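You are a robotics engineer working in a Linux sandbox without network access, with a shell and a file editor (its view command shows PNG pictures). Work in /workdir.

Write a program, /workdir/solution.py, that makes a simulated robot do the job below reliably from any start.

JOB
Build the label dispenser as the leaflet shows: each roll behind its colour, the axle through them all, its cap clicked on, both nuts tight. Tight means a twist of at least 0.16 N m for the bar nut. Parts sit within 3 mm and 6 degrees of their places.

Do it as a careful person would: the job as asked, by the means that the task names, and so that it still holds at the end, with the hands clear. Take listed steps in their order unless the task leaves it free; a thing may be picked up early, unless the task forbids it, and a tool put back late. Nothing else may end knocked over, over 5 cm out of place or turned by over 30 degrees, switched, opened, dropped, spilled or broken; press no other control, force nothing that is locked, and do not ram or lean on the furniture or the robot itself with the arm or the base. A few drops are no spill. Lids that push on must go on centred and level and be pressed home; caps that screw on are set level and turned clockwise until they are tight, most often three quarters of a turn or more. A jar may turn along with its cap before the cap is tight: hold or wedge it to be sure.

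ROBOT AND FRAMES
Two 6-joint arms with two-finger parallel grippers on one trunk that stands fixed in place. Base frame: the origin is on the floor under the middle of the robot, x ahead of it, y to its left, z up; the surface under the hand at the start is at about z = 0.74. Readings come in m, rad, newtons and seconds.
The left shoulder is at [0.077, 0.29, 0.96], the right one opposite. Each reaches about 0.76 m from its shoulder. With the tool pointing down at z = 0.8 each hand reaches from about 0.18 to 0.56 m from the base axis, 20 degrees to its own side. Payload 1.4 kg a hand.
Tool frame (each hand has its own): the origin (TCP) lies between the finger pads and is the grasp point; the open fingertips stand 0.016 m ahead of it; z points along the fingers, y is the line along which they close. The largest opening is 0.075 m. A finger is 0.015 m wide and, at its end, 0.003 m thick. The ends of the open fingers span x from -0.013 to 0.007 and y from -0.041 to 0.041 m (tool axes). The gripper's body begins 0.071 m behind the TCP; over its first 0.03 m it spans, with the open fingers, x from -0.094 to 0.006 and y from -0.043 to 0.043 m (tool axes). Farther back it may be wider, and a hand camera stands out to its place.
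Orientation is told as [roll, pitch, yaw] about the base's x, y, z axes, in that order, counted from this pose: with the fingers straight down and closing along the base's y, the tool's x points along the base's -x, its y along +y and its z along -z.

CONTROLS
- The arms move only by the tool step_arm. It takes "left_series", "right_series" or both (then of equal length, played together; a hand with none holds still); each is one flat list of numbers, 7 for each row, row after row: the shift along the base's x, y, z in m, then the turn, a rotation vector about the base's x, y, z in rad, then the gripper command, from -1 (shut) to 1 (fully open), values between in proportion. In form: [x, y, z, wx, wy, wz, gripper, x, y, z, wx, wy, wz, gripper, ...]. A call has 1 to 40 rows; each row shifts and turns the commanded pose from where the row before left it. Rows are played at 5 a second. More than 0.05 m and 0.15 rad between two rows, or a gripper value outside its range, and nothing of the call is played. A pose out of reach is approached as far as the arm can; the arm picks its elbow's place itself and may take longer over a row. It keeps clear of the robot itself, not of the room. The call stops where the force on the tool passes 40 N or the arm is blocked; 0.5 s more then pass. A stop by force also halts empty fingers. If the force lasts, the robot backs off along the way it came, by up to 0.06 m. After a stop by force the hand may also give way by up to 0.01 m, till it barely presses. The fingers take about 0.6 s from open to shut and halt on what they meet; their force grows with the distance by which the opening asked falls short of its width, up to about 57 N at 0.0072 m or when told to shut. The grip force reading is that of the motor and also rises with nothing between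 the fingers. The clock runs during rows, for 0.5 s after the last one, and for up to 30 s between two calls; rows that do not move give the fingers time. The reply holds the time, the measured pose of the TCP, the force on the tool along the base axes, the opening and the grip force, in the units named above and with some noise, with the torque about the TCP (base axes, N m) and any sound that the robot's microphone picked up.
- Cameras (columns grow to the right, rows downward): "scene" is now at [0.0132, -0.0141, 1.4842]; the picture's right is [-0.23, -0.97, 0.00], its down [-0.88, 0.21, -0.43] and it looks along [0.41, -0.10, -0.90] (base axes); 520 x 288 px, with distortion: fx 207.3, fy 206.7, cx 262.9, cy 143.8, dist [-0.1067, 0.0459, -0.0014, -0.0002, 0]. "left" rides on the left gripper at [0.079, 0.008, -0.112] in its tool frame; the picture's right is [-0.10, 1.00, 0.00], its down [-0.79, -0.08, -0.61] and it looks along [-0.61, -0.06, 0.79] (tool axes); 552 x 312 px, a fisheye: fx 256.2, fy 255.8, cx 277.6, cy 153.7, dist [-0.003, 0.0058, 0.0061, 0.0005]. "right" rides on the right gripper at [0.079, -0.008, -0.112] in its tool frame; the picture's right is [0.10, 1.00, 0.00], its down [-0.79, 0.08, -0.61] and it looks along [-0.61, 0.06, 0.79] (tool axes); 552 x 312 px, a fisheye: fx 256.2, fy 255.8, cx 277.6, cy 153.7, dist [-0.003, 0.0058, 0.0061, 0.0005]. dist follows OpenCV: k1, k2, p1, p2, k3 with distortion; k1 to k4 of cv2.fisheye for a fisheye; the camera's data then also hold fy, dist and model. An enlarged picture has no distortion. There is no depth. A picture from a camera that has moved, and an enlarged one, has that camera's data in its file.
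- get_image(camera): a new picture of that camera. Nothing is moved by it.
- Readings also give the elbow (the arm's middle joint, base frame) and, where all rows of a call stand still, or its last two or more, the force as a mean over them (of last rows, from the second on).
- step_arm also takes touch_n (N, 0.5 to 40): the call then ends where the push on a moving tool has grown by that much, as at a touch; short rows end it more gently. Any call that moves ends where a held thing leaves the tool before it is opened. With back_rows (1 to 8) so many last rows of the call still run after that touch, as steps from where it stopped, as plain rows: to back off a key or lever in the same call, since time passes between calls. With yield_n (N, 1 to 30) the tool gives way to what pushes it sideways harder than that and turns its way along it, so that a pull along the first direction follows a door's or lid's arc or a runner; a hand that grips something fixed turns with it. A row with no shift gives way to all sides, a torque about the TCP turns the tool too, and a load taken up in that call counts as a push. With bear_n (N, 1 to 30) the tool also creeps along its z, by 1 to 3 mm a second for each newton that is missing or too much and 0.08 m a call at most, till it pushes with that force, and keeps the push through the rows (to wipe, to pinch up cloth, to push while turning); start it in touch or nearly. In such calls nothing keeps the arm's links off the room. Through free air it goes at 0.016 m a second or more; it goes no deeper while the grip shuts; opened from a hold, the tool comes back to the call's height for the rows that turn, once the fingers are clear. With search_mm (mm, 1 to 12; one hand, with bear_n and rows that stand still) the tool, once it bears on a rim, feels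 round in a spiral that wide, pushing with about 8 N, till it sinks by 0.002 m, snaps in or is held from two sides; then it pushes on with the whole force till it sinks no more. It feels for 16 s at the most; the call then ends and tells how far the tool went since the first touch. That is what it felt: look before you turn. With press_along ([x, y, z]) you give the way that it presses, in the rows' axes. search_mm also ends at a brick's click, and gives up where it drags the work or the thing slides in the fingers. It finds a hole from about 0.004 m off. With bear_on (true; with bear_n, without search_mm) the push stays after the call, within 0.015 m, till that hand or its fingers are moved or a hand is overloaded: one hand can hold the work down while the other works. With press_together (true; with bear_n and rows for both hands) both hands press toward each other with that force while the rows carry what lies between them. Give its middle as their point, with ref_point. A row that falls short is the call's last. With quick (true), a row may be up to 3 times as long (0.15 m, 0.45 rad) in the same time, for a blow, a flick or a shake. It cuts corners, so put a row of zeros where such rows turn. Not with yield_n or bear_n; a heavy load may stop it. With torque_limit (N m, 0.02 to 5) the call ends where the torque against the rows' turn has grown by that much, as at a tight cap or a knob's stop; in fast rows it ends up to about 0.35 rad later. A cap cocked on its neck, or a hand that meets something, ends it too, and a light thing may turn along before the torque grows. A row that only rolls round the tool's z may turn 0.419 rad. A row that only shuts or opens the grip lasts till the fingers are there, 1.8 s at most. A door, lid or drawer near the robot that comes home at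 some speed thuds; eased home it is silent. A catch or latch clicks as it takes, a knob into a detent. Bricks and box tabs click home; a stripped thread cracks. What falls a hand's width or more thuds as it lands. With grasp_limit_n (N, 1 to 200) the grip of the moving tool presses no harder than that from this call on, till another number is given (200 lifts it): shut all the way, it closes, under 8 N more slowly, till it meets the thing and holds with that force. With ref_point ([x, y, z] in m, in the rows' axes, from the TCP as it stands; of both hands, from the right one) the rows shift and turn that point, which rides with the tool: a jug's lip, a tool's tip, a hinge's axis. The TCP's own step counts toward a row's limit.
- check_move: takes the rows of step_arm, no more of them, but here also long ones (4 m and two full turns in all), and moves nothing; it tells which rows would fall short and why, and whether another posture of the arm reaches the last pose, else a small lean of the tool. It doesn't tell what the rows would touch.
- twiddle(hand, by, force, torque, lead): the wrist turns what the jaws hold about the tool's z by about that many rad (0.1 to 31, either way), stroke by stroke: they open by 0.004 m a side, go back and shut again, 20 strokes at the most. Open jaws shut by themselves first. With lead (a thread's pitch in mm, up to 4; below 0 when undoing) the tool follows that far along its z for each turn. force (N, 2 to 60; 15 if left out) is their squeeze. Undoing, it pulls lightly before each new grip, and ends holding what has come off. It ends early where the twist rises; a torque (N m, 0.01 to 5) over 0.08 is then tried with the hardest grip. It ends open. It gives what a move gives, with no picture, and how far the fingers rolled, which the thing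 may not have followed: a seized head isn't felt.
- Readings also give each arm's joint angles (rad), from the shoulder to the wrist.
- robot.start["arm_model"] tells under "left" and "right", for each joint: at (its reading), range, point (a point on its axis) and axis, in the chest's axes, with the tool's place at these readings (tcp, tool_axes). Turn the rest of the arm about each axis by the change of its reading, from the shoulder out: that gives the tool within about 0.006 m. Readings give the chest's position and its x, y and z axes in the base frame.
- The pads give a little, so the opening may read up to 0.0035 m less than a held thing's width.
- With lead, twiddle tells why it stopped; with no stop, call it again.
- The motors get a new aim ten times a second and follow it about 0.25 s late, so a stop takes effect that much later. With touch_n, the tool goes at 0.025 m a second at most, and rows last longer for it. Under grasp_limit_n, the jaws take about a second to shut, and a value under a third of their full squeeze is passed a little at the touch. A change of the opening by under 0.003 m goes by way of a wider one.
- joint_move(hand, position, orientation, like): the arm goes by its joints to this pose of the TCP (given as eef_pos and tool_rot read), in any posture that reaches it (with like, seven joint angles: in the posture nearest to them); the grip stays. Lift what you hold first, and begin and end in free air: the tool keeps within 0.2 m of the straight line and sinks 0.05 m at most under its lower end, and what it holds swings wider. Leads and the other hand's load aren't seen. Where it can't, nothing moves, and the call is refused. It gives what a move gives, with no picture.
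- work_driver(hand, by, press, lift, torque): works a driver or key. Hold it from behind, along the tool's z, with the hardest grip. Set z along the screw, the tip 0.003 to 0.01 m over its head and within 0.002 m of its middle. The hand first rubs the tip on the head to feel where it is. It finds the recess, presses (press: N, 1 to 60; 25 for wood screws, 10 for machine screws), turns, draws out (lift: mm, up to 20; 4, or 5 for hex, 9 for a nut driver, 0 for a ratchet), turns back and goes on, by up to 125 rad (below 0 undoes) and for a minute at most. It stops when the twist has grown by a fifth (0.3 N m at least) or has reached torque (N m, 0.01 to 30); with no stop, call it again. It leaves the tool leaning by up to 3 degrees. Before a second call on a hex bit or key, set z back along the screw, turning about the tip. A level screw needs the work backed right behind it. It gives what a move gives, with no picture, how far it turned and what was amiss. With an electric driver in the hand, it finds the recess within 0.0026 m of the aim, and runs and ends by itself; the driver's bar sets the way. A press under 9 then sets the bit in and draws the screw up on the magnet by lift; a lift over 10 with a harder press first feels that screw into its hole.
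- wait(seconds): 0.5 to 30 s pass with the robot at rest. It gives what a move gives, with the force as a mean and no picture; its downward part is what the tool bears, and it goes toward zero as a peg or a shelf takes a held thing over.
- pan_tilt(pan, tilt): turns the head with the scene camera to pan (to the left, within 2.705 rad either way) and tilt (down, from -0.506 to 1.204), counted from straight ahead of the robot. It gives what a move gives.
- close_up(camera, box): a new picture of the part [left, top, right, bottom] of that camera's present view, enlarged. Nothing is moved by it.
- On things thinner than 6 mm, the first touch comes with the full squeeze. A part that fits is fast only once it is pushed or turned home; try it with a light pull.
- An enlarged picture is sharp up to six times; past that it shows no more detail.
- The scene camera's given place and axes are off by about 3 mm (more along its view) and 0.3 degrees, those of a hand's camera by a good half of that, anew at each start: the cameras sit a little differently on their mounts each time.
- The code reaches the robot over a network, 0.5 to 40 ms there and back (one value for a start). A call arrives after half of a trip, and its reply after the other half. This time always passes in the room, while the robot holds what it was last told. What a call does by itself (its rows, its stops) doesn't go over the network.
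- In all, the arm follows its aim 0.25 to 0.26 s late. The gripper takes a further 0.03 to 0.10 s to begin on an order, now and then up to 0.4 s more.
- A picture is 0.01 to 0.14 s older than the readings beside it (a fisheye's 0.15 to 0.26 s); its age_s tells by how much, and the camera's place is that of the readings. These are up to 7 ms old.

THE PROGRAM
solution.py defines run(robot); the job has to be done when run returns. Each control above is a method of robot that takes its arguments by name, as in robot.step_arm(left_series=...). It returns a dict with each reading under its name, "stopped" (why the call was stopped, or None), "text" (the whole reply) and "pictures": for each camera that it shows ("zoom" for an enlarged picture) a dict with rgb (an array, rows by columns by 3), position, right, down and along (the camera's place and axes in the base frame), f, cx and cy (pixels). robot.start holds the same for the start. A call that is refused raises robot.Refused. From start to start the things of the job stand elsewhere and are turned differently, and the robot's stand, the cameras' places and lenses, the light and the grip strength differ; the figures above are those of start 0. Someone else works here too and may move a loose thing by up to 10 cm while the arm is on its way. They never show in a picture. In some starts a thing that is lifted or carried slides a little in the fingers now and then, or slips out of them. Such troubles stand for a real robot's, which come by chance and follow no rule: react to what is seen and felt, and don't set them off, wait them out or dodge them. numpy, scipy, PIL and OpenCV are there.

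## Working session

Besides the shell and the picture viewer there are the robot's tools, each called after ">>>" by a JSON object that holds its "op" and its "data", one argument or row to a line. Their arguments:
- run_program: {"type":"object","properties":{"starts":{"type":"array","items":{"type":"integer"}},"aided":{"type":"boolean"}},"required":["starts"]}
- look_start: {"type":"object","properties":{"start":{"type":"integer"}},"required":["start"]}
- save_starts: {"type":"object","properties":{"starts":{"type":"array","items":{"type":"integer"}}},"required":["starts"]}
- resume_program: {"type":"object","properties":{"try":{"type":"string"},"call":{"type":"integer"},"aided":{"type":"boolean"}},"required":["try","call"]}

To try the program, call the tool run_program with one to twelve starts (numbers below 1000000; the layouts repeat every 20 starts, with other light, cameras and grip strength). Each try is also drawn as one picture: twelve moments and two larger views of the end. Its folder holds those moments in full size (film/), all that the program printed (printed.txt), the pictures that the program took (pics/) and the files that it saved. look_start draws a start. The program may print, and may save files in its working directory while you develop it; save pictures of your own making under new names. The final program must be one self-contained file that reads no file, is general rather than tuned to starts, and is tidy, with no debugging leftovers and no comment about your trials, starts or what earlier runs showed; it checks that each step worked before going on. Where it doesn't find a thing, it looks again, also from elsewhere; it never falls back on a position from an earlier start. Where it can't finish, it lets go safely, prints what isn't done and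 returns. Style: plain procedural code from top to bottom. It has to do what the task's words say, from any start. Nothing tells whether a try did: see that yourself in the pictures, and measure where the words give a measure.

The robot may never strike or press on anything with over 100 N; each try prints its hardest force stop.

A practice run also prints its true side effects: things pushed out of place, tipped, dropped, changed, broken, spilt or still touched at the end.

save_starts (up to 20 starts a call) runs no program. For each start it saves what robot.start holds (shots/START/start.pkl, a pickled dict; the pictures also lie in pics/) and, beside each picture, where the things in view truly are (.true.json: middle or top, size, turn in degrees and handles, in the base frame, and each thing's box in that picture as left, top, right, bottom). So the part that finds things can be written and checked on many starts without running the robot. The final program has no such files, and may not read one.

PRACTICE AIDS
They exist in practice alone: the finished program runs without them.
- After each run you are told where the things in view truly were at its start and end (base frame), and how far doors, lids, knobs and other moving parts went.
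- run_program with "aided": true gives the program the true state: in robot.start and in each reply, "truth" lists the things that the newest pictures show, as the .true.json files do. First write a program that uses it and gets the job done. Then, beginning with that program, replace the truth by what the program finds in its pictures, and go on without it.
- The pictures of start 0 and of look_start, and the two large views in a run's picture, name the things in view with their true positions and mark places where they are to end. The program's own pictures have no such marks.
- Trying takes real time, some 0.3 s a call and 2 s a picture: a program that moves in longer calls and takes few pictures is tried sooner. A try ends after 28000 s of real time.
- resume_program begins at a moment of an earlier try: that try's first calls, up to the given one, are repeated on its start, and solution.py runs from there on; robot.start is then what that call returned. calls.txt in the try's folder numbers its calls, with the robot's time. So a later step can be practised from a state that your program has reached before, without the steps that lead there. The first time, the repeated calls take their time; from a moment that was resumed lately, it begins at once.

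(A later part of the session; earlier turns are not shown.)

```bash
cd /workdir; cat src/d_vision.py; cat build.py; cat src/k_job.py
```

```text
# ---------------------------------------------------------------- pictures and outlines

DIRECTIONS = 8


def lens_pixels(camera, points):
    """Where points appear in a camera's whole picture."""
    lens = ROBOT["lenses"][camera]
    x, y, z = apply(inverse(where(camera + " camera")), points).T
    radius = np.hypot(x, y) + 1e-9
    if lens["model"] == "fisheye":
        bent = np.arctan2(radius, z)
    else:
        slope = np.minimum(radius / np.maximum(z, 1e-3), 1.6)
        bent = slope * (1 + lens["dist"][0] * slope ** 2 + lens["dist"][1] * slope ** 4)
    return np.c_[x, y] * (lens["f"] * bent / radius)[:, None] + (lens["cx"], lens["cy"])


def greenness(image):
    return 2 * image[..., 1] - image[..., 0] - image[..., 2]


def mat_pixels(image):
    """Where the green mat fills the neighbourhood of a pixel: its lines and shadows belong to no part."""
    image = cv2.medianBlur(image, 5)
    green = greenness(image)
    mat = (green > 0.14) & (green < 0.5) & (np.abs(image[..., 0] - image[..., 2]) < 0.25)
    mat &= green > 0.72 * np.median(green[mat] if mat.any() else 0)
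    return cv2.erode(cv2.dilate(np.uint8(mat), np.ones((3, 3))), np.ones((9, 9))) > 0


def prepare(camera, picture):
    """A view: the picture, with the nearest edge pixel of each direction for every pixel."""
    image = cv2.GaussianBlur(np.log(picture["rgb"].astype(np.float32) + 30), (0, 0), 0.8)
    green = cv2.GaussianBlur(greenness(image), (0, 0), 0.8)
    gradients = [cv2.Sobel(np.dstack([image, green]), cv2.CV_32F, *order) * 250 for order in ((1, 0), (0, 1))]
    channel = np.hypot(*gradients).argmax(2)[..., None]
    across, down = [np.take_along_axis(gradient, channel, 2)[..., 0] for gradient in gradients]
    mat = mat_pixels(image)
    edges = (cv2.Canny(across.astype(np.int16), down.astype(np.int16), 35, 70, L2gradient=True) > 0) & ~mat
    direction = np.arctan2(down, across) * DIRECTIONS / np.pi
    nearest = np.full((DIRECTIONS, *edges.shape, 2), -999, np.int16)
    for index in range(DIRECTIONS):
        mask = edges & (np.abs((direction - index + DIRECTIONS / 2) % DIRECTIONS - DIRECTIONS / 2) < 0.9)
        if mask.any():
            labels = cv2.distanceTransformWithLabels(np.uint8(~mask), cv2.DIST_L2, 5,
                                                     labelType=cv2.DIST_LABEL_PIXEL)[1]
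            nearest[index] = np.argwhere(mask)[:, ::-1].astype(np.int16)[labels - 1]
    hsv = cv2.cvtColor(picture["rgb"].astype(np.float32) / 255, cv2.COLOR_RGB2HSV)
    return {"camera": camera + " camera", "rgb": picture["rgb"], "hsv": hsv, "nearest": nearest,
            "image": np.dstack([np.exp(0.5 * image), 6 * green]), "mat": mat, "f": picture["f"],
            "centre": np.array([picture["cx"], picture["cy"]]), "size": np.array(edges.shape[::-1]),
            "covered": np.zeros(edges.shape, np.uint8)}


def pixel_box(camera, points, margin):
    """The corners of the part of a camera's picture that covers the points and a margin round them."""
    points = np.reshape(points, (-1, 1, 3)) + box(*[(-margin, margin)] * 3)
    pixels = lens_pixels(camera, points.reshape(-1, 3))
    size = np.array(ROBOT["lenses"][camera]["rgb"].shape[1::-1])
    low = np.clip(pixels.min(0), 0, size - 40)
    return low, np.clip(pixels.max(0), low + 40, size)


def enlarge(camera, low, high):
    reply = ROBOT["robot"].close_up(camera=camera, box=[int(value) for value in (*low, *high)])
    picture = reply["pictures"]["zoom"]
    if camera in HANDS:
        ARMS[camera]["read"] = camera_pose(picture) @ inverse(FRAMES[camera + " camera"]["local"])
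    return picture


def look(camera, points, margin=0.01):
    """An enlarged view that covers the points, with a margin in metres round them."""
    return prepare(camera, enlarge(camera, *pixel_box(camera, points, margin)))


def stitch(pictures, points):
    """One view of the points, put together from enlarged pictures of the scene camera."""
    focus = 850.0
    seen = apply(inverse(where("scene camera")), points)
    pixels = focus * np.clip(seen[:, :2] / seen[:, 2:], -1.3, 1.3)
    size = np.ptp(pixels, axis=0).astype(int)
    total, weight = np.zeros((size[1], size[0], 3), np.float32), np.full((size[1], size[0], 1), 1e-6, np.float32)
    for picture in pictures:
        scale = focus / picture["f"]
        shift = -pixels.min(0) - scale * np.array([picture["cx"], picture["cy"]])
        warp = np.c_[scale * np.eye(2), shift]
        share = np.outer(*map(np.bartlett, picture["rgb"].shape[:2]))
        share = cv2.warpAffine(share, warp, size)[..., None]
        total += share * cv2.warpAffine(picture["rgb"], warp, size, flags=cv2.INTER_CUBIC)
        weight += share
    centre = -pixels.min(0)
    return prepare("scene", {"rgb": np.uint8(total / weight), "f": focus, "cx": centre[0], "cy": centre[1]})


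def overview(points):
    """A sharp view of a wide area from the scene camera."""
    low, high = pixel_box("scene", points, 0)
    tile = np.minimum((140, 78), high - low)
    starts = [np.linspace(first, last, int(np.ceil((last - first) / (0.8 * length))) + 1)
              for first, last, length in zip(low, high - tile, tile)]
    return stitch([enlarge("scene", start, start + tile) for start in itertools.product(*starts)], points)


def project(view, points):
    """Pixels of points that are given in the camera's axes."""
    return view["centre"] + view["f"] * points[..., :2] / np.maximum(points[..., 2:], 1e-3)


def keep_view(view, hand, label):
    """Makes a hand's view outlast its moves: ties it to the base and notes what the fingers cover."""
    for finger in (f"{hand} finger {side}" for side in (-1, 1)):
        for corners in SHAPES[FRAMES[finger]["kind"]]["corners"]:
            pixels = project(view, apply(where(finger, view["camera"]), corners))
            cv2.fillConvexPoly(view["covered"], cv2.convexHull(np.int32(pixels)), 1)
    set_frame(label, "base", where(view["camera"], "base"), [0.0007] * 3 + [0.002] * 3)
    return {**view, "camera": label}


def inside(view, pixels, border=3):
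    return ((pixels > border) & (pixels < view["size"] - 1 - border)).all(-1)


def behind(planes, eye, points, grow):
    """Which points a convex solid, grown by a margin, hides from the eye."""
    start = planes[:, :3] @ eye + planes[:, 3] - grow
    fall = start - (points @ planes[:, :3].T + planes[:, 3] - grow)
    crossing = start / np.where(np.abs(fall) < 1e-12, 1e-12, fall)
    enter = np.where(fall >= 0, crossing, 0).max(1, initial=0)
    return enter < np.where(fall < 0, crossing, 1).min(1, initial=1)


def behind_arm(hand, eye, points):
    """Which points the links of an arm hide from the eye."""
    joints = chain(hand, ARMS[hand]["angles"])[2]
    links = [np.linspace(joints[k], joints[k + 1], count) for k, count in ((1, 8), (2, 8), (3, 3))]
    centres, rays = np.vstack(links) - eye, points - eye
    along = np.clip(rays @ centres.T / (rays ** 2).sum(1)[:, None], 0, 1)
    return (np.linalg.norm(along[..., None] * rays[:, None] - centres, axis=2) < 0.045).any(1)


def all_poses(mean):
    """The pose of every frame."""
    poses = {name: frame(name, mean)[0] for name in ("room", *HANDS)}
    while len(poses) < len(FRAMES) + 3:
        for name, entry in FRAMES.items():
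            if name not in poses and entry["parent"] in poses:
                error = mean[entry["states"]]
                poses[name] = poses[entry["parent"]] @ entry["local"] @ pose(error[:3], turn(error[3:]))
    return poses


def unhidden(camera, points, poses, own=None):
    """Which points a camera sees past the parts, hands and arms."""
    eye = poses[camera][:3, 3]
    hidden = np.zeros(len(points), bool)
    for name, entry in FRAMES.items():
        if name not in poses or entry["lost"] and name != own:
            continue
        into = inverse(poses[name])
        local_eye, local_points = apply(into, eye), apply(into, points)
        for planes in SHAPES[entry["kind"]]["planes"]:
            hidden |= behind(planes, local_eye, local_points, -0.0002 if name == own else 0.0003)
    if camera == "scene camera" and "left" in poses:
        hidden |= behind_arm("left", eye, points) | behind_arm("right", eye, points)
    return ~hidden


def outline(name, eye, focus):
    """A part's edges and, for an eye in the part's axes, the outlines of round faces that show wide enough."""
    model = SHAPES[FRAMES[name]["kind"]]
    edges = [model["edges"]]
    for matrix, radius, start, end in model["rounds"]:
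        x, y, _ = apply(inverse(matrix), eye)
        if 1.5 < np.hypot(x, y) / radius < focus / 6:
            for side in (-1, 1):
                angle = np.arctan2(y, x) + side * np.arccos(radius / np.hypot(x, y))
                ends = [(radius * np.cos(angle), radius * np.sin(angle), z) for z in (start, end)]
                edges.append(placed(matrix, polyline(ends, 0.002 if end - start < 0.05 else 0.003)))
    return np.vstack(edges)


def inner_twins(edges, pixels, normals):
    """Which samples lie just inside another edge, too near it to be told apart in the picture."""
    outward = normals * np.sign(((pixels - pixels.sum(0) / max(len(pixels), 1)) * normals).sum(1))[:, None]
    ahead = outward @ pixels.T - (outward * pixels).sum(1)[:, None]
    first, second = np.nonzero((ahead > 0) & (ahead < 3) & (np.abs(edges[:, 3:] @ edges[:, 3:].T) > 0.995))
    apart = edges[second, :3] - edges[first, :3]
    along = np.abs((apart * edges[first, 3:]).sum(1))
    twins = (along < 0.0025) & (np.linalg.norm(apart, axis=1) > along + 0.0015)
    return np.isin(np.arange(len(edges)), first[twins])


def direction_index(normals):
    return np.round(np.arctan2(normals[:, 1], normals[:, 0]) * DIRECTIONS / np.pi).astype(int) % DIRECTIONS


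def row_and_column(view, pixels):
    """Indices into a picture, for pixels of any shape (..., 2)."""
    column, row = np.moveaxis(np.clip(np.round(pixels), 0, view["size"] - 1).astype(int), -1, 0)
    return row, column


def visible_edges(view, name, poses):
    """Point, pixel and normal in the picture of each edge sample that a view should show."""
    camera, part = poses[view["camera"]], poses[name]
    edges = placed(part, outline(name, apply(inverse(part), camera[:3, 3]), view["f"]))
    seen = placed(inverse(camera), edges)
    pixels = project(view, seen[:, :3])
    along = project(view, seen[:, :3] + 1e-4 * seen[:, 3:]) - pixels
    keep = inside(view, pixels) & (seen[:, 2] > 0.03) & (view["covered"][row_and_column(view, pixels)] == 0)
    keep &= np.linalg.norm(along, axis=1) * seen[:, 2] > 2e-5 * view["f"]
    keep[keep] = unhidden(view["camera"], edges[keep, :3], poses, name)
    normals = unit(along[:, ::-1] * (-1, 1) + 1e-12)
    keep[keep] = ~inner_twins(edges[keep], pixels[keep], normals[keep])
    cells = np.c_[pixels // 4, direction_index(normals)]
    keep = np.flatnonzero(keep)[np.sort(np.unique(cells[keep], axis=0, return_index=True)[1])]
    return edges[keep, :3], pixels[keep], normals[keep]


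def expected_edges(view, name, poses):
    """Pixel, normal and the pixel's change with the part's twist, for each visible edge sample."""
    points, pixels, normals = visible_edges(view, name, poses)
    camera = poses[view["camera"]]
    seen = apply(inverse(camera), points)
    slopes = camera[:3, :2].T - (seen[:, :2] / seen[:, 2:])[..., None] * camera[:3, 2]
    slopes *= (view["f"] / seen[:, 2])[:, None, None]
    change = np.concatenate([slopes, np.cross(points[:, None], slopes)], axis=2)
    return pixels, normals, change


def nearest_edges(view, pixels, normals):
    """For pixels of any shape (..., samples, 2): the way to the nearest edge of the same direction."""
    return view["nearest"][(direction_index(normals), *row_and_column(view, pixels))] - pixels


def fine_edges(view, pixels, normals, reach):
    """The distance along each normal to the edge there, to a fraction of a pixel, or NaN."""
    steps = np.arange(-reach - 1.5, reach + 1.6, 0.5)
    profile = 0
    for aside in (-1.5, 0, 1.5):
        grid = (pixels + aside * normals[:, ::-1] * (-1, 1))[:, None] + steps[:, None] * normals[:, None]
        profile = profile + cv2.remap(view["image"], grid.astype(np.float32), None, cv2.INTER_LINEAR,
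                                      borderMode=cv2.BORDER_REPLICATE) / 3
    contrast = np.linalg.norm(profile[:, 4:] - profile[:, :-4], axis=2)
    before, middle, after, steps = contrast[:, :-2], contrast[:, 1:-1], contrast[:, 2:], steps[3:-3]
    peaks = (middle >= before) & (middle > after) & (middle > 0.35)
    best = np.argmax(peaks * np.sqrt(middle) * np.exp(-(steps / reach) ** 2), axis=1)
    before, middle, after = [values[np.arange(len(best)), best] for values in (before, middle, after)]
    offsets = steps[best] + 0.25 * (before - after) / np.minimum(before - 2 * middle + after, -1e-6)
    on_mat = view["mat"][row_and_column(view, pixels + offsets[:, None] * normals)]
    return np.where(peaks.any(1) & ~on_mat, offsets, np.nan)


def search_outline(views, expected, changes):
    """Tries many poses from the prior, slides each onto the nearest edges, and returns the best."""
    every = [slice(None, None, 1 + len(pixels) // 160) for pixels, _, _ in expected]
    size = changes[0].shape[2]
    spread = max(np.sqrt(np.mean(np.square(change).sum((1, 2)))) for change in changes if len(change))
    guesses = ROBOT["random"].normal(size=(int(np.clip(spread * 12, 30, 300)), size)) * 1.2
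    guesses[0] = 0
    for width in np.geomspace(np.clip(spread / 2, 2, 10), 1.2, 9):
        information, pull, score = np.eye(size), -guesses, -0.3 * np.square(guesses).sum(1)
        for view, (pixels, normals, _), change, some in zip(views, expected, changes, every):
            pixels, normals, change = pixels[some], normals[some], change[some]
            ways = nearest_edges(view, pixels + np.einsum("nij,gj->gni", change, guesses), normals)
            weights = 1 / (1 + np.square(ways).sum(2) / width ** 2) ** 2
            slopes = np.einsum("ni,nij->nj", normals, change)
            information = information + (weights[..., None] * slopes).transpose(0, 2, 1) @ slopes / width ** 2
            pull = pull + (weights * (ways * normals).sum(2)) @ slopes / width ** 2
            score = score + np.sqrt(weights).sum(1)
        best = guesses[np.argmax(score)]
        guesses = guesses + np.linalg.solve(information, pull[..., None])[..., 0]
    return best


def fit(name, views, least=0.5):
    """Fits a part's outline to the views and updates the filter; tells the share of it that is found, or 0."""
    mean, cov = BELIEF["mean"], BELIEF["cov"]
    relative = np.vstack([frame(name, mean)[1] - frame(view["camera"], mean)[1] for view in views])
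    variances, axes = np.linalg.eigh(relative @ cov @ relative.T)
    axes = axes[:, variances > 1e-12] / np.sqrt(variances[variances > 1e-12])
    gain = cov @ relative.T @ axes
    motions = (relative @ gain).reshape(len(views), 6, -1)
    guess = np.zeros(gain.shape[1])
    for reach in (None, 4, 2.5, 2):
        poses = all_poses(mean + gain @ guess)
        expected = [expected_edges(view, name, poses) for view in views]
        changes = [change @ motion for (_, _, change), motion in zip(expected, motions)]
        if sum(map(len, changes)) < 15:
            return 0.0
        if reach is None:
            guess = search_outline(views, expected, changes)
            continue
        offsets, slopes, weights = [], [], []
        for view, (pixels, normals, _), change in zip(views, expected, changes):
            if len(pixels):
                offsets.append(fine_edges(view, pixels, normals, reach))
                slopes.append(np.einsum("ni,nij->nj", normals, change))
                weights.append(np.full(len(pixels), min(1.0, 60 / len(pixels))))
        offsets, slopes, weights = np.concatenate(offsets), np.vstack(slopes), np.concatenate(weights)
        found, offsets = ~np.isnan(offsets), np.nan_to_num(offsets)
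        step = np.zeros_like(guess)
        for _ in range(4):
            trust = weights * found / (1 + np.square((offsets - slopes @ step) / (0.3 * reach)))
            information = np.eye(len(guess)) + (slopes.T * trust) @ slopes
            step = np.linalg.solve(information, slopes.T @ (trust * offsets) - guess)
        guess = guess + step
    share = np.mean(found & (np.abs(offsets - slopes @ step) < 1.0))
    if share < least or np.linalg.norm(guess) > 7:
        return 0.0
    BELIEF["mean"] = mean + gain @ guess
    BELIEF["cov"] = cov - gain @ (np.eye(len(guess)) - np.linalg.inv(information)) @ gain.T
    return share


def refit(name, views, modes, scales=(1, 3), least=0.5):
    """Fits a part that may have moved by multiples of some twists; a wider move must match clearly better."""
    states, before = np.ix_(FRAMES[name]["states"], FRAMES[name]["states"]), dict(BELIEF)
    best, outcome = 0.0, before
    for index, scale in enumerate(scales):
        BELIEF.update(mean=before["mean"], cov=before["cov"].copy())
        BELIEF["cov"][states] += scale ** 2 * modes.T @ modes
        score = fit(name, views, least) - 0.07 * index
        if score > best:
            best, outcome = score, dict(BELIEF)
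        if best > 0.75:
            break
    BELIEF.update(outcome)
    return best > 0


def corners_of(name):
    return apply(where(name), np.vstack(SHAPES[FRAMES[name]["kind"]]["corners"]))


import sys,glob
# build.py [exp.py] [--final]
parts=sorted(glob.glob('/workdir/src/[a-z]_*.py'))
s='\n\n\n'.join(open(p).read().strip('\n') for p in parts)+'\n'
if '--final' not in sys.argv:
    for a,b in (('    if share < least or np.linalg.norm(guess) > 7:\n','    FRAMES[name]["match"] = {"share": share, "count": len(found), "surprise": np.linalg.norm(guess)}\n'),
                ('        if height < 0.0015 and twist > NUT_TORQUE:\n','        log("STROKE", stopped, twist, height, pm(inverse(STUDS[hand]) @ where(name, "base")))\n'),
                ('        if axle_at() > end - 0.0012:\n','        tr()\n')):
        assert s.count(a)==1,a
        s=s.replace(a,b+a)
    s+='\n\n'+open('/workdir/src/dev.py').read()
    for a in sys.argv[1:]: s+=open(a).read()
compile(s,'solution.py','exec')
open('/workdir/solution.py','w').write(s)


# ---------------------------------------------------------------- the whole job

def withdraw():
    """After trouble: frees the hands from the dispenser and lifts them, with any loose part that they hold."""
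    along = where("base")[:3, 1]
    for hand, arm in ARMS.items():
        if arm["holds"] == "cap" and np.linalg.norm(where("cap", "base")[:3, 3] - CAP_SEAT[:3, 3]) < 0.022:
            shift_hand(hand, 0.025 * along, 0.005)
        elif arm["holds"] == "axle" and is_threaded() and axle_at() > SLOTS[-1][1, 3] - 0.01:
            let_go(hand)
        elif arm["holds"] == "axle" and is_threaded():
            shift_hand(hand, (SLOTS[-1][1, 3] - AXLE_HALF - 0.015 - axle_at()) * along, 0.005)
        elif not arm["holds"] and arm["opening"] == 0:
            set_opening(hand, arm["gap"] + 0.012)
        rise(hand)


def put_back():
    """Sets down whatever a hand holds, where it was picked up."""
    for hand, arm in ARMS.items():
        if arm["holds"]:
            set_down(hand, arm["picked"])


def persist(step, *details):
    """Does a step; after trouble it withdraws and tries again, every second time with a new grip."""
    for tries_left in range(5, -1, -1):
        try:
            if tries_left < 5:
                withdraw()
            if tries_left in (1, 3):
                put_back()
            return step(*details)
        except (Trouble, ROBOT["robot"].Refused) as trouble:
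            if not tries_left:
                raise
            print(f"Trying again: {trouble}.")


def nearest_first(names):
    """Sorts like parts by their distance from the base."""
    return sorted(names, key=lambda name: np.linalg.norm(where(name, "base")[:3, 3]))


def steps():
    """The leaflet's steps in their order: what each is called, its function and its details."""
    plates = zip(nearest_first(END_PLATES) + nearest_first(DIVIDERS), [SLOTS[k] for k in (6, 0, 5, 4, 3, 2, 1)])
    stands = [where(name, "base") for name in ROLLS if not FRAMES[name]["lost"]]
    return ([("guide bar", put_in, "bar", BAR_SEAT)]
            + [(hand + " nut", screw_on, name, hand) for name, hand in zip(nearest_first(NUTS), HANDS)]
            + [(name, put_in, name, slot, SLOTS) for name, slot in plates]
            + [(name, put_in, name, CRADLES[ROLLS.index(name)], stands + CRADLES) for name in nearest_first(ROLLS)]
            + [("axle", push_axle_home), ("cap", click_cap)])


def stand_down():
    withdraw()
    put_back()
    park()


def run(robot):
    set_up(robot)
    to_do = [("the whole job",)]
    try:
        survey()
        to_do = steps()
        while to_do:
            persist(*to_do[0][1:])
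            to_do.pop(0)
    except (Trouble, robot.Refused) as trouble:
        print(f"Giving up: {trouble}.")
    try:
        stand_down()
    except (Trouble, robot.Refused) as trouble:
        print(f"The hands are not parked: {trouble}.")
    print("Not done: " + ", ".join(step[0] for step in to_do) + "." if to_do else "The dispenser is built.")
```

```bash
cd /workdir; ls runs/032_start121 runs/032_start121/pics | head -120; cat runs/032_start121/calls.txt | head -30; cat runs/032_start121/printed.txt; cat src/dev.py
```

```text
runs/032_start121:
calls.txt
film
film.png
pics
printed.txt
solution.py

runs/032_start121/pics:
000_left.json
000_left.png
000_right.json
000_right.png
000_scene.json
000_scene.png
004_zoom.json
004_zoom.png
005_zoom.json
005_zoom.png
006_zoom.json
006_zoom.png
007_zoom.json
007_zoom.png
008_zoom.json
008_zoom.png
009_zoom.json
009_zoom.png
010_zoom.json
010_zoom.png
011_zoom.json
011_zoom.png
012_zoom.json
012_zoom.png
015_scene.json
015_scene.png
016_zoom.json
016_zoom.png
017_zoom.json
017_zoom.png
018_zoom.json
018_zoom.png
019_zoom.json
019_zoom.png
020_zoom.json
020_zoom.png
021_zoom.json
021_zoom.png
024_scene.json
024_scene.png
025_zoom.json
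025_zoom.png
026_zoom.json
026_zoom.png
027_zoom.json
027_zoom.png
028_zoom.json
028_zoom.png
029_zoom.json
029_zoom.png
030_zoom.json
030_zoom.png
031_zoom.json
031_zoom.png
032_zoom.json
032_zoom.png
033_zoom.json
033_zoom.png
034_zoom.json
034_zoom.png
035_zoom.json
035_zoom.png
036_zoom.json
036_zoom.png
037_zoom.json
037_zoom.png
038_zoom.json
038_zoom.png
039_zoom.json
039_zoom.png
040_zoom.json
040_zoom.png
043_scene.json
043_scene.png
044_zoom.json
044_zoom.png
045_zoom.json
045_zoom.png
046_zoom.json
046_zoom.png
047_zoom.json
047_zoom.png
048_zoom.json
048_zoom.png
049_zoom.json
049_zoom.png
050_zoom.json
050_zoom.png
051_zoom.json
051_zoom.png
052_zoom.json
052_zoom.png
053_zoom.json
053_zoom.png
054_zoom.json
054_zoom.png
055_zoom.json
055_zoom.png
1 2.9 s step_arm
2 5.8 s step_arm
3 5.9 s close_up
4 5.9 s close_up
5 5.9 s close_up
6 5.9 s close_up
7 5.9 s close_up
8 6.0 s close_up
9 6.0 s close_up
10 6.0 s close_up
11 6.0 s close_up
12 11.7 s pan_tilt
13 11.7 s get_image
14 11.7 s close_up
15 11.8 s close_up
16 11.8 s close_up
17 11.8 s close_up
18 11.8 s close_up
19 11.8 s close_up
20 16.8 s pan_tilt
21 16.9 s get_image
22 16.9 s close_up
23 16.9 s close_up
24 16.9 s close_up
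25 16.9 s close_up
26 16.9 s close_up
27 17.0 s close_up
28 17.0 s close_up
29 17.0 s close_up
30 17.0 s close_up
Giving up: the base is not to be seen.
Not done: the whole job.
# ---- development hooks
import time as _time, pickle as _pickle, os as _os
np.set_printoptions(precision=2, suppress=True, linewidth=200)
_LOG = open('log.txt', 'w')
_T0 = _time.time()
_N = {'calls': 0, 'fit': 0}
def log(*a):
    print(*a, file=_LOG, flush=True)
def mm(v):
    v = np.asarray(v, float)
    return np.r_[v[:3] * 1e3, np.degrees(v[3:])].round(2)
def pm(T):
    return mm(difference(T, pose()))
class _Counted:
    def __init__(s, robot): s._r = robot; s.start = robot.start; s.Refused = robot.Refused
    def __getattr__(s, k):
        f = getattr(s._r, k)
        def g(**kw):
            r = f(**kw); _N['calls'] += 1
            if 'truth' in r: ROBOT['truth'] = r['truth']
            if k not in ('close_up', 'get_image'):
                h = kw.get('hand') or ('left' if 'left_series' in kw else 'right')
                extra = [l for l in r['text'].split('\n') if not l.startswith(('t:', 'left_', 'right_', 'chest', 'head pan', 'left joints', 'right joints'))]
                n = len(kw.get(h + '_series', [])) // 7
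                tot = np.reshape(kw.get(h + '_series', [0] * 7), (-1, 7)).sum(0)
                log(f"#{_N['calls']} t={r.get('t')} {k} {h} n={n} d={mm(tot[:6])}", {a: b for a, b in kw.items() if 'series' not in a and a != 'hand'} or '', 'p', r.get(h + '_eef_pos'), 'F', r.get(h + '_wrist_force'), 'M', r.get(h + '_moment'), 'gap', r.get(h + '_finger_gap'), ' | '.join(extra))
            return r
        return g
_set_up = set_up
def set_up(robot):
    _set_up(_Counted(robot))
_fit = fit
def overlay(view, name, poses, col, im):
    px = expected_edges(view, name, poses)[0]
    for u, v in px: cv2.circle(im, (int(u * 16), int(v * 16)), 14, col, -1, cv2.LINE_AA, 4)
    return im
_os.makedirs('fits', exist_ok=True); _os.makedirs('dump', exist_ok=True)
def dump(name, views, a):
    for v in views:
        if 'id' not in v:
            v['id'] = _N['view'] = _N.get('view', 0) + 1
            cv2.imwrite(f"dump/v{v['id']}.png", v['rgb'][..., ::-1], [cv2.IMWRITE_PNG_COMPRESSION, 1])
    used = np.flatnonzero(sum(np.abs(frame(n, BELIEF['mean'])[1]).sum(0) for n in [name, 'base'] + [v['camera'] for v in views]))
    _pickle.dump((name, a, [{k: v[k] for k in ('id', 'f', 'centre', 'camera')} for v in views], ARMS, FRAMES, BELIEF['mean'], used, BELIEF['cov'][np.ix_(used, used)]), open(f"dump/f{_N['fit'] + 1}.pkl", 'wb'))
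def fit(name, views, *a, **k):
    before = all_poses(BELIEF['mean']); FRAMES[name].pop('match', None); t0 = _time.time()
    big = views[0]['size'].max() > 1000
    if not big: dump(name, views, a)
    ok = _fit(name, views, *a, **k)
    after = all_poses(BELIEF['mean']); _N['fit'] += 1
    m = FRAMES[name].get('match', {})
    c = views[0]['camera']
    d = difference(before[c] @ inverse(after[c]) @ after[name], before[name])
    log(f"   fit{_N['fit']} {name} {[v['camera'][0] for v in views]} {'ok' if ok else 'FAIL'}", ' '.join(f'{b:.3g}' for b in m.values()), 'moved', mm(d).round(1))
    for i, v in enumerate(views if ok or not big else []):
        if big and _N.get('big') == (name, round(ok, 1)): continue
        _N['big'] = name, round(ok, 1)
        im = np.ascontiguousarray(v['rgb'][..., ::-1])
        overlay(v, name, after, (0, 255, 0) if ok else (0, 0, 255), im)
        cv2.imwrite(f"fits/{_N['fit']:04d}_{i}.jpg", im)
    return ok
def snap(tag):
    ROBOT['ncalls'] = _N['calls']
    _pickle.dump(({k: v for k, v in ROBOT.items() if k != 'robot'}, ARMS, FRAMES, BELIEF), open(f'snap_{tag}.pkl', 'wb'))
    log('SNAP', tag, 'call', _N['calls'], 'wall', round(_time.time() - _T0), 'cpu', round(_time.process_time()))
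def restore(robot, path):
    a, b, c, d = _pickle.load(open(path, 'rb'))
    for t, v in ((ROBOT, a), (ARMS, b), (FRAMES, c), (BELIEF, d)):
        t.clear(); t.update(v)
    ROBOT['robot'] = _Counted(robot)
    if 'stands' not in ROBOT:
        W = pose((0.085, -0.004, -0.003)); ROBOT['stands'] = [('axle stand', W)] + [('plate stand', pose((-0.025, 0.184 + 0.037 * k, 0.024))) for k in range(7)]
    _N['calls'] = ROBOT.get('ncalls', 0)
def truth_parts(robot):
    T = robot.start['truth']
    bar = [t for t in T if t['name'] == 'guide bar'][0]['centre']
    O = np.array([bar[0] - 0.137, bar[1], 0.771])
    set_frame('base', 'room', pose(O), [0.003, 0.003, 0.003, 1e-4, 1e-4, 0.01], 'base')
    n = 0
    for t in sorted(T, key=lambda t: t['centre'][1]):
        c = np.array(t['centre']) - O; s = [0.002, 0.002, 0.001, 0.01, 0.01, 0.01]
        if t['name'] in ('divider', 'end plate'):
            n += 1; set_frame(f'plate {n}', 'base', pose(c + 0.008 * Z), s, 'plate'); FRAMES[f'plate {n}']['dark'] = t['name'] == 'end plate'
        elif 'roll' in t['name']: set_frame(t['name'].split()[0] + ' roll', 'base', pose(c), s, 'roll')
        else:
            k = {'axle': 'axle', 'guide bar': 'bar', 'axle cap': 'cap'}[t['name']]; set_frame(k, 'base', pose(c), s, k)


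KEEP = []
def keepv(tag, v):
    KEEP.append((tag, {k: v[k] for k in ('rgb', 'f', 'centre', 'camera')}, all_poses(BELIEF['mean']), {h: ARMS[h]['gap'] for h in HANDS}))
    _pickle.dump(KEEP, open('keep.pkl', 'wb'))


_nudge = nudge
def nudge(hand, goal, *a, **k):
    return _nudge(hand, goal, *a, **k)
_locate_near = locate_near
def locate_near(views, name, near, seats):
    _N['near'] = _N.get('near', 0) + 1
    _pickle.dump(([{k: v[k] for k in ('rgb', 'f', 'centre', 'camera', 'covered')} for v in views], name, near, seats, {k: v for k, v in ROBOT.items() if k != 'robot'}, ARMS, FRAMES, BELIEF), open(f"near{_N['near']}.pkl", 'wb'))
    return _locate_near(views, name, near, seats)
def _wrap(fn):
    def g(*a, **k):
        t = _time.time()
        def sh(x): return pm(x) if isinstance(x, np.ndarray) and x.shape == (4, 4) else x if isinstance(x, (str, float, int)) else '.'
        log('>>', fn.__name__, *[sh(x) for x in a])
        r = fn(*a, **k)
        if fn.__name__ == 'plan_turn': log('   turn', r['hand'], round(r['cost'], 2), r['width'], 'tilt', round(np.degrees(tilt_of(a[0], where(a[0])[:3, :3]))), '->', round(np.degrees(tilt_of(a[0], r['spot'][:3, :3]))), 'from', pm(r['start'] @ r['grip'] @ pose(rotation=TOOL_DOWN)), 'to', pm(r['spot'] @ r['grip'] @ pose(rotation=TOOL_DOWN)), round(_time.time() - t, 1))
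        if fn.__name__ == 'inspect': log('   INSPECT', a[0], r, pm(where(a[0], 'base')), 'tilt', round(np.degrees(tilt_of(a[0], where(a[0])[:3, :3]))), FRAMES[a[0]].get('match'), 'fit', _N['fit'], round(_time.time() - t, 1))
        if fn.__name__ == 'plan_route' and r: log('   plan', r['hand'], round(r['cost'], 2), 'relay' in r, 'from', pm(r['start'] @ r['grip'] @ pose(rotation=TOOL_DOWN)), 'to', pm(where('base') @ r['end'] @ r['grip'] @ pose(rotation=TOOL_DOWN)), round(_time.time() - t, 1))
        if fn.__name__ in ('feel_along', 'steer', 'press_cap'): log('  ', fn.__name__, '->', round(r * 1e3, 2) if fn.__name__ == 'steer' else r)
        return r
    return g
for _f in ('plan_turn', 'inspect', 'set_down', 'plan_route', 'take', 'feed_axle', 'place', 'feel_along', 'steer', 'leave', 'put_in', 'screw_on', 'watch', 'find', 'withdraw', 'stand_down', 'start_axle', 'push_axle_home', 'click_cap', 'press_cap', 'calibrate', 'survey', 'put_back'):
    if _f in globals(): globals()[_f] = _wrap(globals()[_f])
_check_hold = check_hold
def check_hold(hand, seat, *a, **k):
    _check_hold(hand, seat, *a, **k)
    log('      at', mm(difference(where(ARMS[hand]['holds'], 'base'), seat)))
_sits = sits
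def sits(name, seat, *a):
    r = _sits(name, seat, *a); log('   sits', name, r, mm(difference(where(name, 'base'), seat))); return r

def tr(pic=True):
    if 'truth' not in ROBOT and 'truth' not in ROBOT['robot'].start: return
    if pic: ROBOT['robot'].get_image(camera='scene')
    T = ROBOT['truth']; y0 = ROBOT.get('y0', 0.0)
    def row(sel, off):
        out = []
        for t in sorted(T, key=lambda t: -t['centre'][1]):
            if sel(t['name']):
                y = (t['centre'][1] - y0) * 1e3
                out.append(f"{(y - off + 17) % 34 - 17:+.0f}/{(t['centre'][2] * 1e3) % 100:.0f}/{t['tilt']}")
        return ' '.join(out)
    log('   TRUE plates', row(lambda n: n in ('divider', 'end plate'), 0), ' rolls', row(lambda n: 'roll' in n, 17), [(t['name'], t['centre'], t['tilt']) for t in T if 'axle' in t['name']])
    if 'axle' in FRAMES: log('      est axle', pm(where('axle', 'base')))


_persist = persist
def persist(step, *a):
    r = _persist(step, *a)
    ROBOT['nstep'] = ROBOT.get('nstep', 0) + 1
    if ROBOT['nstep'] in (10, 16, 17, 18): tr()
    snap(f"s{ROBOT['nstep']}")
    return r
_survey = survey
def survey():
    T = ROBOT['robot'].start.get('truth')
    _survey()
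    ROBOT['y0'] = round(where('base')[1, 3] / 0.05) * 0.05
    log('BASE', pm(where('base')))
    for n in PARTS: log('PART', n, FRAMES[n]['lost'], pm(where(n, 'base')))
    snap('s0')
_print = print
def print(*a, **k):
    if 'file' not in k: _print('PRINT', *a, file=_LOG, flush=True)
    _print(*a, **k)
def resume(robot, path):
    restore(robot, path)
    to_do = ROBOT['steps'][ROBOT.get('nstep', 0):]
    return [(s[0], globals()[s[1]], *s[2:]) for s in to_do]
_steps = steps
def steps():
    r = _steps()
    names = {id(v): k for k, v in globals().items() if not k.startswith('_')}
    ROBOT['steps'] = [(s[0], names[id(s[1])], *s[2:]) for s in r]
    snap('s0')
    return r
```

>>> {"op": "save_starts", "data": {
  "starts": [121,131]
}}

```text
shots/121: start.pkl, pics/000_scene.true.json, pics/000_right.true.json, pics/000_left.true.json
shots/131: start.pkl, pics/000_scene.true.json, pics/000_right.true.json, pics/000_left.true.json
```

```bash
cd /workdir; grep -n "def set_up" -A48 src/*.py | cut -d- -f2- | cut -c1-170; grep -n '"base"' src/b_shapes.py; grep -n "def base_shape" -A40 src/b_shapes.py
```

```text
src/c_filter.py:154:def set_up(robot):
155-    """Fills the tables from what the robot tells at the start."""
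156-    start = robot.start
157-    for table in (ROBOT, ARMS, FRAMES, BELIEF):
158-        table.clear()
159-    ROBOT.update(robot=robot, lenses=dict(start["pictures"]), random=np.random.default_rng(0), heard="",
160-                 stands=[])
161-    BELIEF.update(mean=np.zeros(0), cov=np.zeros((0, 0)))
162-    chest = pose(start["chest position"], np.array(start["chest axes"], float).T)
163-    for hand in HANDS:
164-        model = start["arm_model"][hand]
165-        joints = np.flatnonzero(np.abs(model["axis"]).sum(1))
166-        home = np.array(model["at"])[joints]
167-        ARMS[hand] = {
168-            "joints": joints, "home": home, "angles": home, "range": np.array(model["range"])[joints],
169-            "axes": unit(np.array(model["axis"])[joints]) @ chest[:3, :3].T,
170-            "points": apply(chest, np.array(model["point"])[joints]),
171-            "tool": chest @ pose(model["tcp"], turn(turn_vector(np.array(model["tool_axes"]).T))),
172-            "shoulder": new_states(SHOULDER_ERROR), "offset": new_states(JOINT_OFFSET), "play": new_states(JOINT_PLAY),
173-            "sag": new_states(JOINT_SAG / 2, JOINT_SAG), "opening": MAX_OPENING, "holds": None}
174-        set_frame(hand + " body", hand, pose(), np.zeros(6), "hand")
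175-        for side in (-1, 1):
176-            set_frame(f"{hand} finger {side}", hand, pose(), np.zeros(6), f"finger {side}")
177-    note_readings(start)
178-    for hand in HANDS:
179-        mount = inverse(ARMS[hand]["read"]) @ camera_pose(start["pictures"][hand])
180-        set_frame(hand + " camera", hand, mount, [0.002] * 3 + [0.003] * 3, "camera")
181-    set_frame("scene camera", "room", camera_pose(start["pictures"]["scene"]), SCENE_CAMERA_ERROR)
182-
183-
-
src/dev.py:30:def set_up(robot):
31-    _set_up(_Counted(robot))
32-_fit = fit
33-def overlay(view, name, poses, col, im):
34-    px = expected_edges(view, name, poses)[0]
35-    for u, v in px: cv2.circle(im, (int(u * 16), int(v * 16)), 14, col, -1, cv2.LINE_AA, 4)
36-    return im
37-_os.makedirs('fits', exist_ok=True); _os.makedirs('dump', exist_ok=True)
38-def dump(name, views, a):
39-    for v in views:
40-        if 'id' not in v:
41-            v['id'] = _N['view'] = _N.get('view', 0) + 1
42-            cv2.imwrite(f"dump/v{v['id']}.png", v['rgb'][..., ::-1], [cv2.IMWRITE_PNG_COMPRESSION, 1])
43-    used = np.flatnonzero(sum(np.abs(frame(n, BELIEF['mean'])[1]).sum(0) for n in [name, 'base'] + [v['camera'] for v in views]))
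44-    _pickle.dump((name, a, [{k: v[k] for k in ('id', 'f', 'centre', 'camera')} for v in views], ARMS, FRAMES, BELIEF['mean'], used, BELIEF['cov'][np.ix_(used, used)]),
45-def fit(name, views, *a, **k):
46-    before = all_poses(BELIEF['mean']); FRAMES[name].pop('match', None); t0 = _time.time()
47-    big = views[0]['size'].max() > 1000
48-    if not big: dump(name, views, a)
49-    ok = _fit(name, views, *a, **k)
50-    after = all_poses(BELIEF['mean']); _N['fit'] += 1
51-    m = FRAMES[name].get('match', {})
52-    c = views[0]['camera']
53-    d = difference(before[c] @ inverse(after[c]) @ after[name], before[name])
54-    log(f"   fit{_N['fit']} {name} {[v['camera'][0] for v in views]} {'ok' if ok else 'FAIL'}", ' '.join(f'{b:.3g}' for b in m.values()), 'moved', mm(d).round(1))
55-    for i, v in enumerate(views if ok or not big else []):
56-        if big and _N.get('big') == (name, round(ok, 1)): continue
57-        _N['big'] = name, round(ok, 1)
58-        im = np.ascontiguousarray(v['rgb'][..., ::-1])
59-        overlay(v, name, after, (0, 255, 0) if ok else (0, 0, 255), im)
60-        cv2.imwrite(f"fits/{_N['fit']:04d}_{i}.jpg", im)
61-    return ok
62-def snap(tag):
63-    ROBOT['ncalls'] = _N['calls']
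64-    _pickle.dump(({k: v for k, v in ROBOT.items() if k != 'robot'}, ARMS, FRAMES, BELIEF), open(f'snap_{tag}.pkl', 'wb'))
65-    log('SNAP', tag, 'call', _N['calls'], 'wall', round(_time.time() - _T0), 'cpu', round(_time.process_time()))
66-def restore(robot, path):
67-    a, b, c, d = _pickle.load(open(path, 'rb'))
68-    for t, v in ((ROBOT, a), (ARMS, b), (FRAMES, c), (BELIEF, d)):
69-        t.clear(); t.update(v)
70-    ROBOT['robot'] = _Counted(robot)
71-    if 'stands' not in ROBOT:
72-        W = pose((0.085, -0.004, -0.003)); ROBOT['stands'] = [('axle stand', W)] + [('plate stand', pose((-0.025, 0.184 + 0.037 * k, 0.024))) for k in range(7)]
73-    _N['calls'] = ROBOT.get('ncalls', 0)
74-def truth_parts(robot):
75-    T = robot.start['truth']
76-    bar = [t for t in T if t['name'] == 'guide bar'][0]['centre']
77-    O = np.array([bar[0] - 0.137, bar[1], 0.771])
78-    set_frame('base', 'room', pose(O), [0.003, 0.003, 0.003, 1e-4, 1e-4, 0.01], 'base')
154:SHAPES = {"base": base_shape(), "bar": bar_shape(), "plate": plate_shape(), "roll": roll_shape(),
166:OBSTACLES = ("base", "bar", "plate", "roll", "axle", "nut", "cap", "leaflet")
64:def base_shape():
65-    outline = (BASE_FRONT, BASE_BACK), (-BASE_HALF, BASE_HALF)
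66-    edges = [polyline(rectangle(*outline, 0), 0.004, True)]
67-    solids, rounds = [box(*outline, (-BASE_HEIGHT, 0))], []
68-    for y in np.arange(-3, 4) * SLOT_PITCH:
69-        edges.append(polyline(rectangle((-0.0285, 0.0285), (y - 0.003, y + 0.003), 0), 0.003, True))
70-    for y, side in itertools.product(np.arange(-2.5, 3) * SLOT_PITCH, (-1, 1)):
71-        section = [(0.006, 0), (0.0195, 0), (0.0205, 0.011)]
72-        solids.append(np.array([(side * x, y + half, z) for x, z in section for half in (-0.01, 0.01)]))
73-    for y in (-STUD_Y, STUD_Y):
74-        stud = pose((STUD_X, y, 0))
75-        edges.append(ring(0.008, (STUD_X, y, WASHER_HEIGHT), 16))
76-        solids.append(apply(stud, turned_body([(0.003, 0), (0.003, STUD_HEIGHT)], 12)))
77-        rounds.append((stud, 0.003, 0.004, STUD_HEIGHT - 0.002))
78-    return shape(edges, solids, rounds)
79-
80-
81-def bar_shape():
82-    outline, top = ((-0.008, 0.008), (-0.14, 0.14)), BAR_HEIGHT / 2
83-    edges = [polyline(rectangle(*outline, z), 0.004, True) for z in (-top, top)]
84-    edges += [polyline([(x, y, -top), (x, y, top)]) for x, y in itertools.product(*outline)]
85-    edges += [ring(0.0036, (0, y, z), 16) for y in (-STUD_Y, STUD_Y) for z in (-top, top)]
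86-    return shape(edges, [box(*outline, (-top, top))])
87-
88-
89-def plate_shape():
90-    """The origin is the middle of the hole; the plate's thickness lies along y."""
91-    arc = [(PLATE_RADIUS * np.cos(a), PLATE_RADIUS * np.sin(a)) for a in np.linspace(0, np.pi, 11)]
92-    outline = arc + [(-PLATE_RADIUS, -PLATE_FOOT), (PLATE_RADIUS, -PLATE_FOOT)]
93-    faces = [np.array([(x, y, z) for x, z in outline]) for y in (-PLATE_HALF, PLATE_HALF)]
94-    edges = [polyline(face, 0.0025, True) for face in faces]
95-    edges += [polyline([faces[0][k], faces[1][k]], 0.001) for k in (-2, -1)]
96-    edges += [placed(ALONG_Y, ring(PLATE_HOLE, (0, 0, y), 20)) for y in (-PLATE_HALF, PLATE_HALF)]
97-    return shape(edges, [np.vstack(faces)])
98-
99-
100-def roll_shape():
101-    edges = [placed(ALONG_Y, ring(radius, (0, 0, y), count))
102-             for y in (-ROLL_HALF, ROLL_HALF) for radius, count in ((ROLL_RADIUS, 64), (0.012, 20))]
103-    body = turned_body([(ROLL_RADIUS, -ROLL_HALF), (ROLL_RADIUS, ROLL_HALF)])
104-    return shape(edges, [apply(ALONG_Y, body)], [(ALONG_Y, ROLL_RADIUS, -ROLL_HALF, ROLL_HALF)])
```

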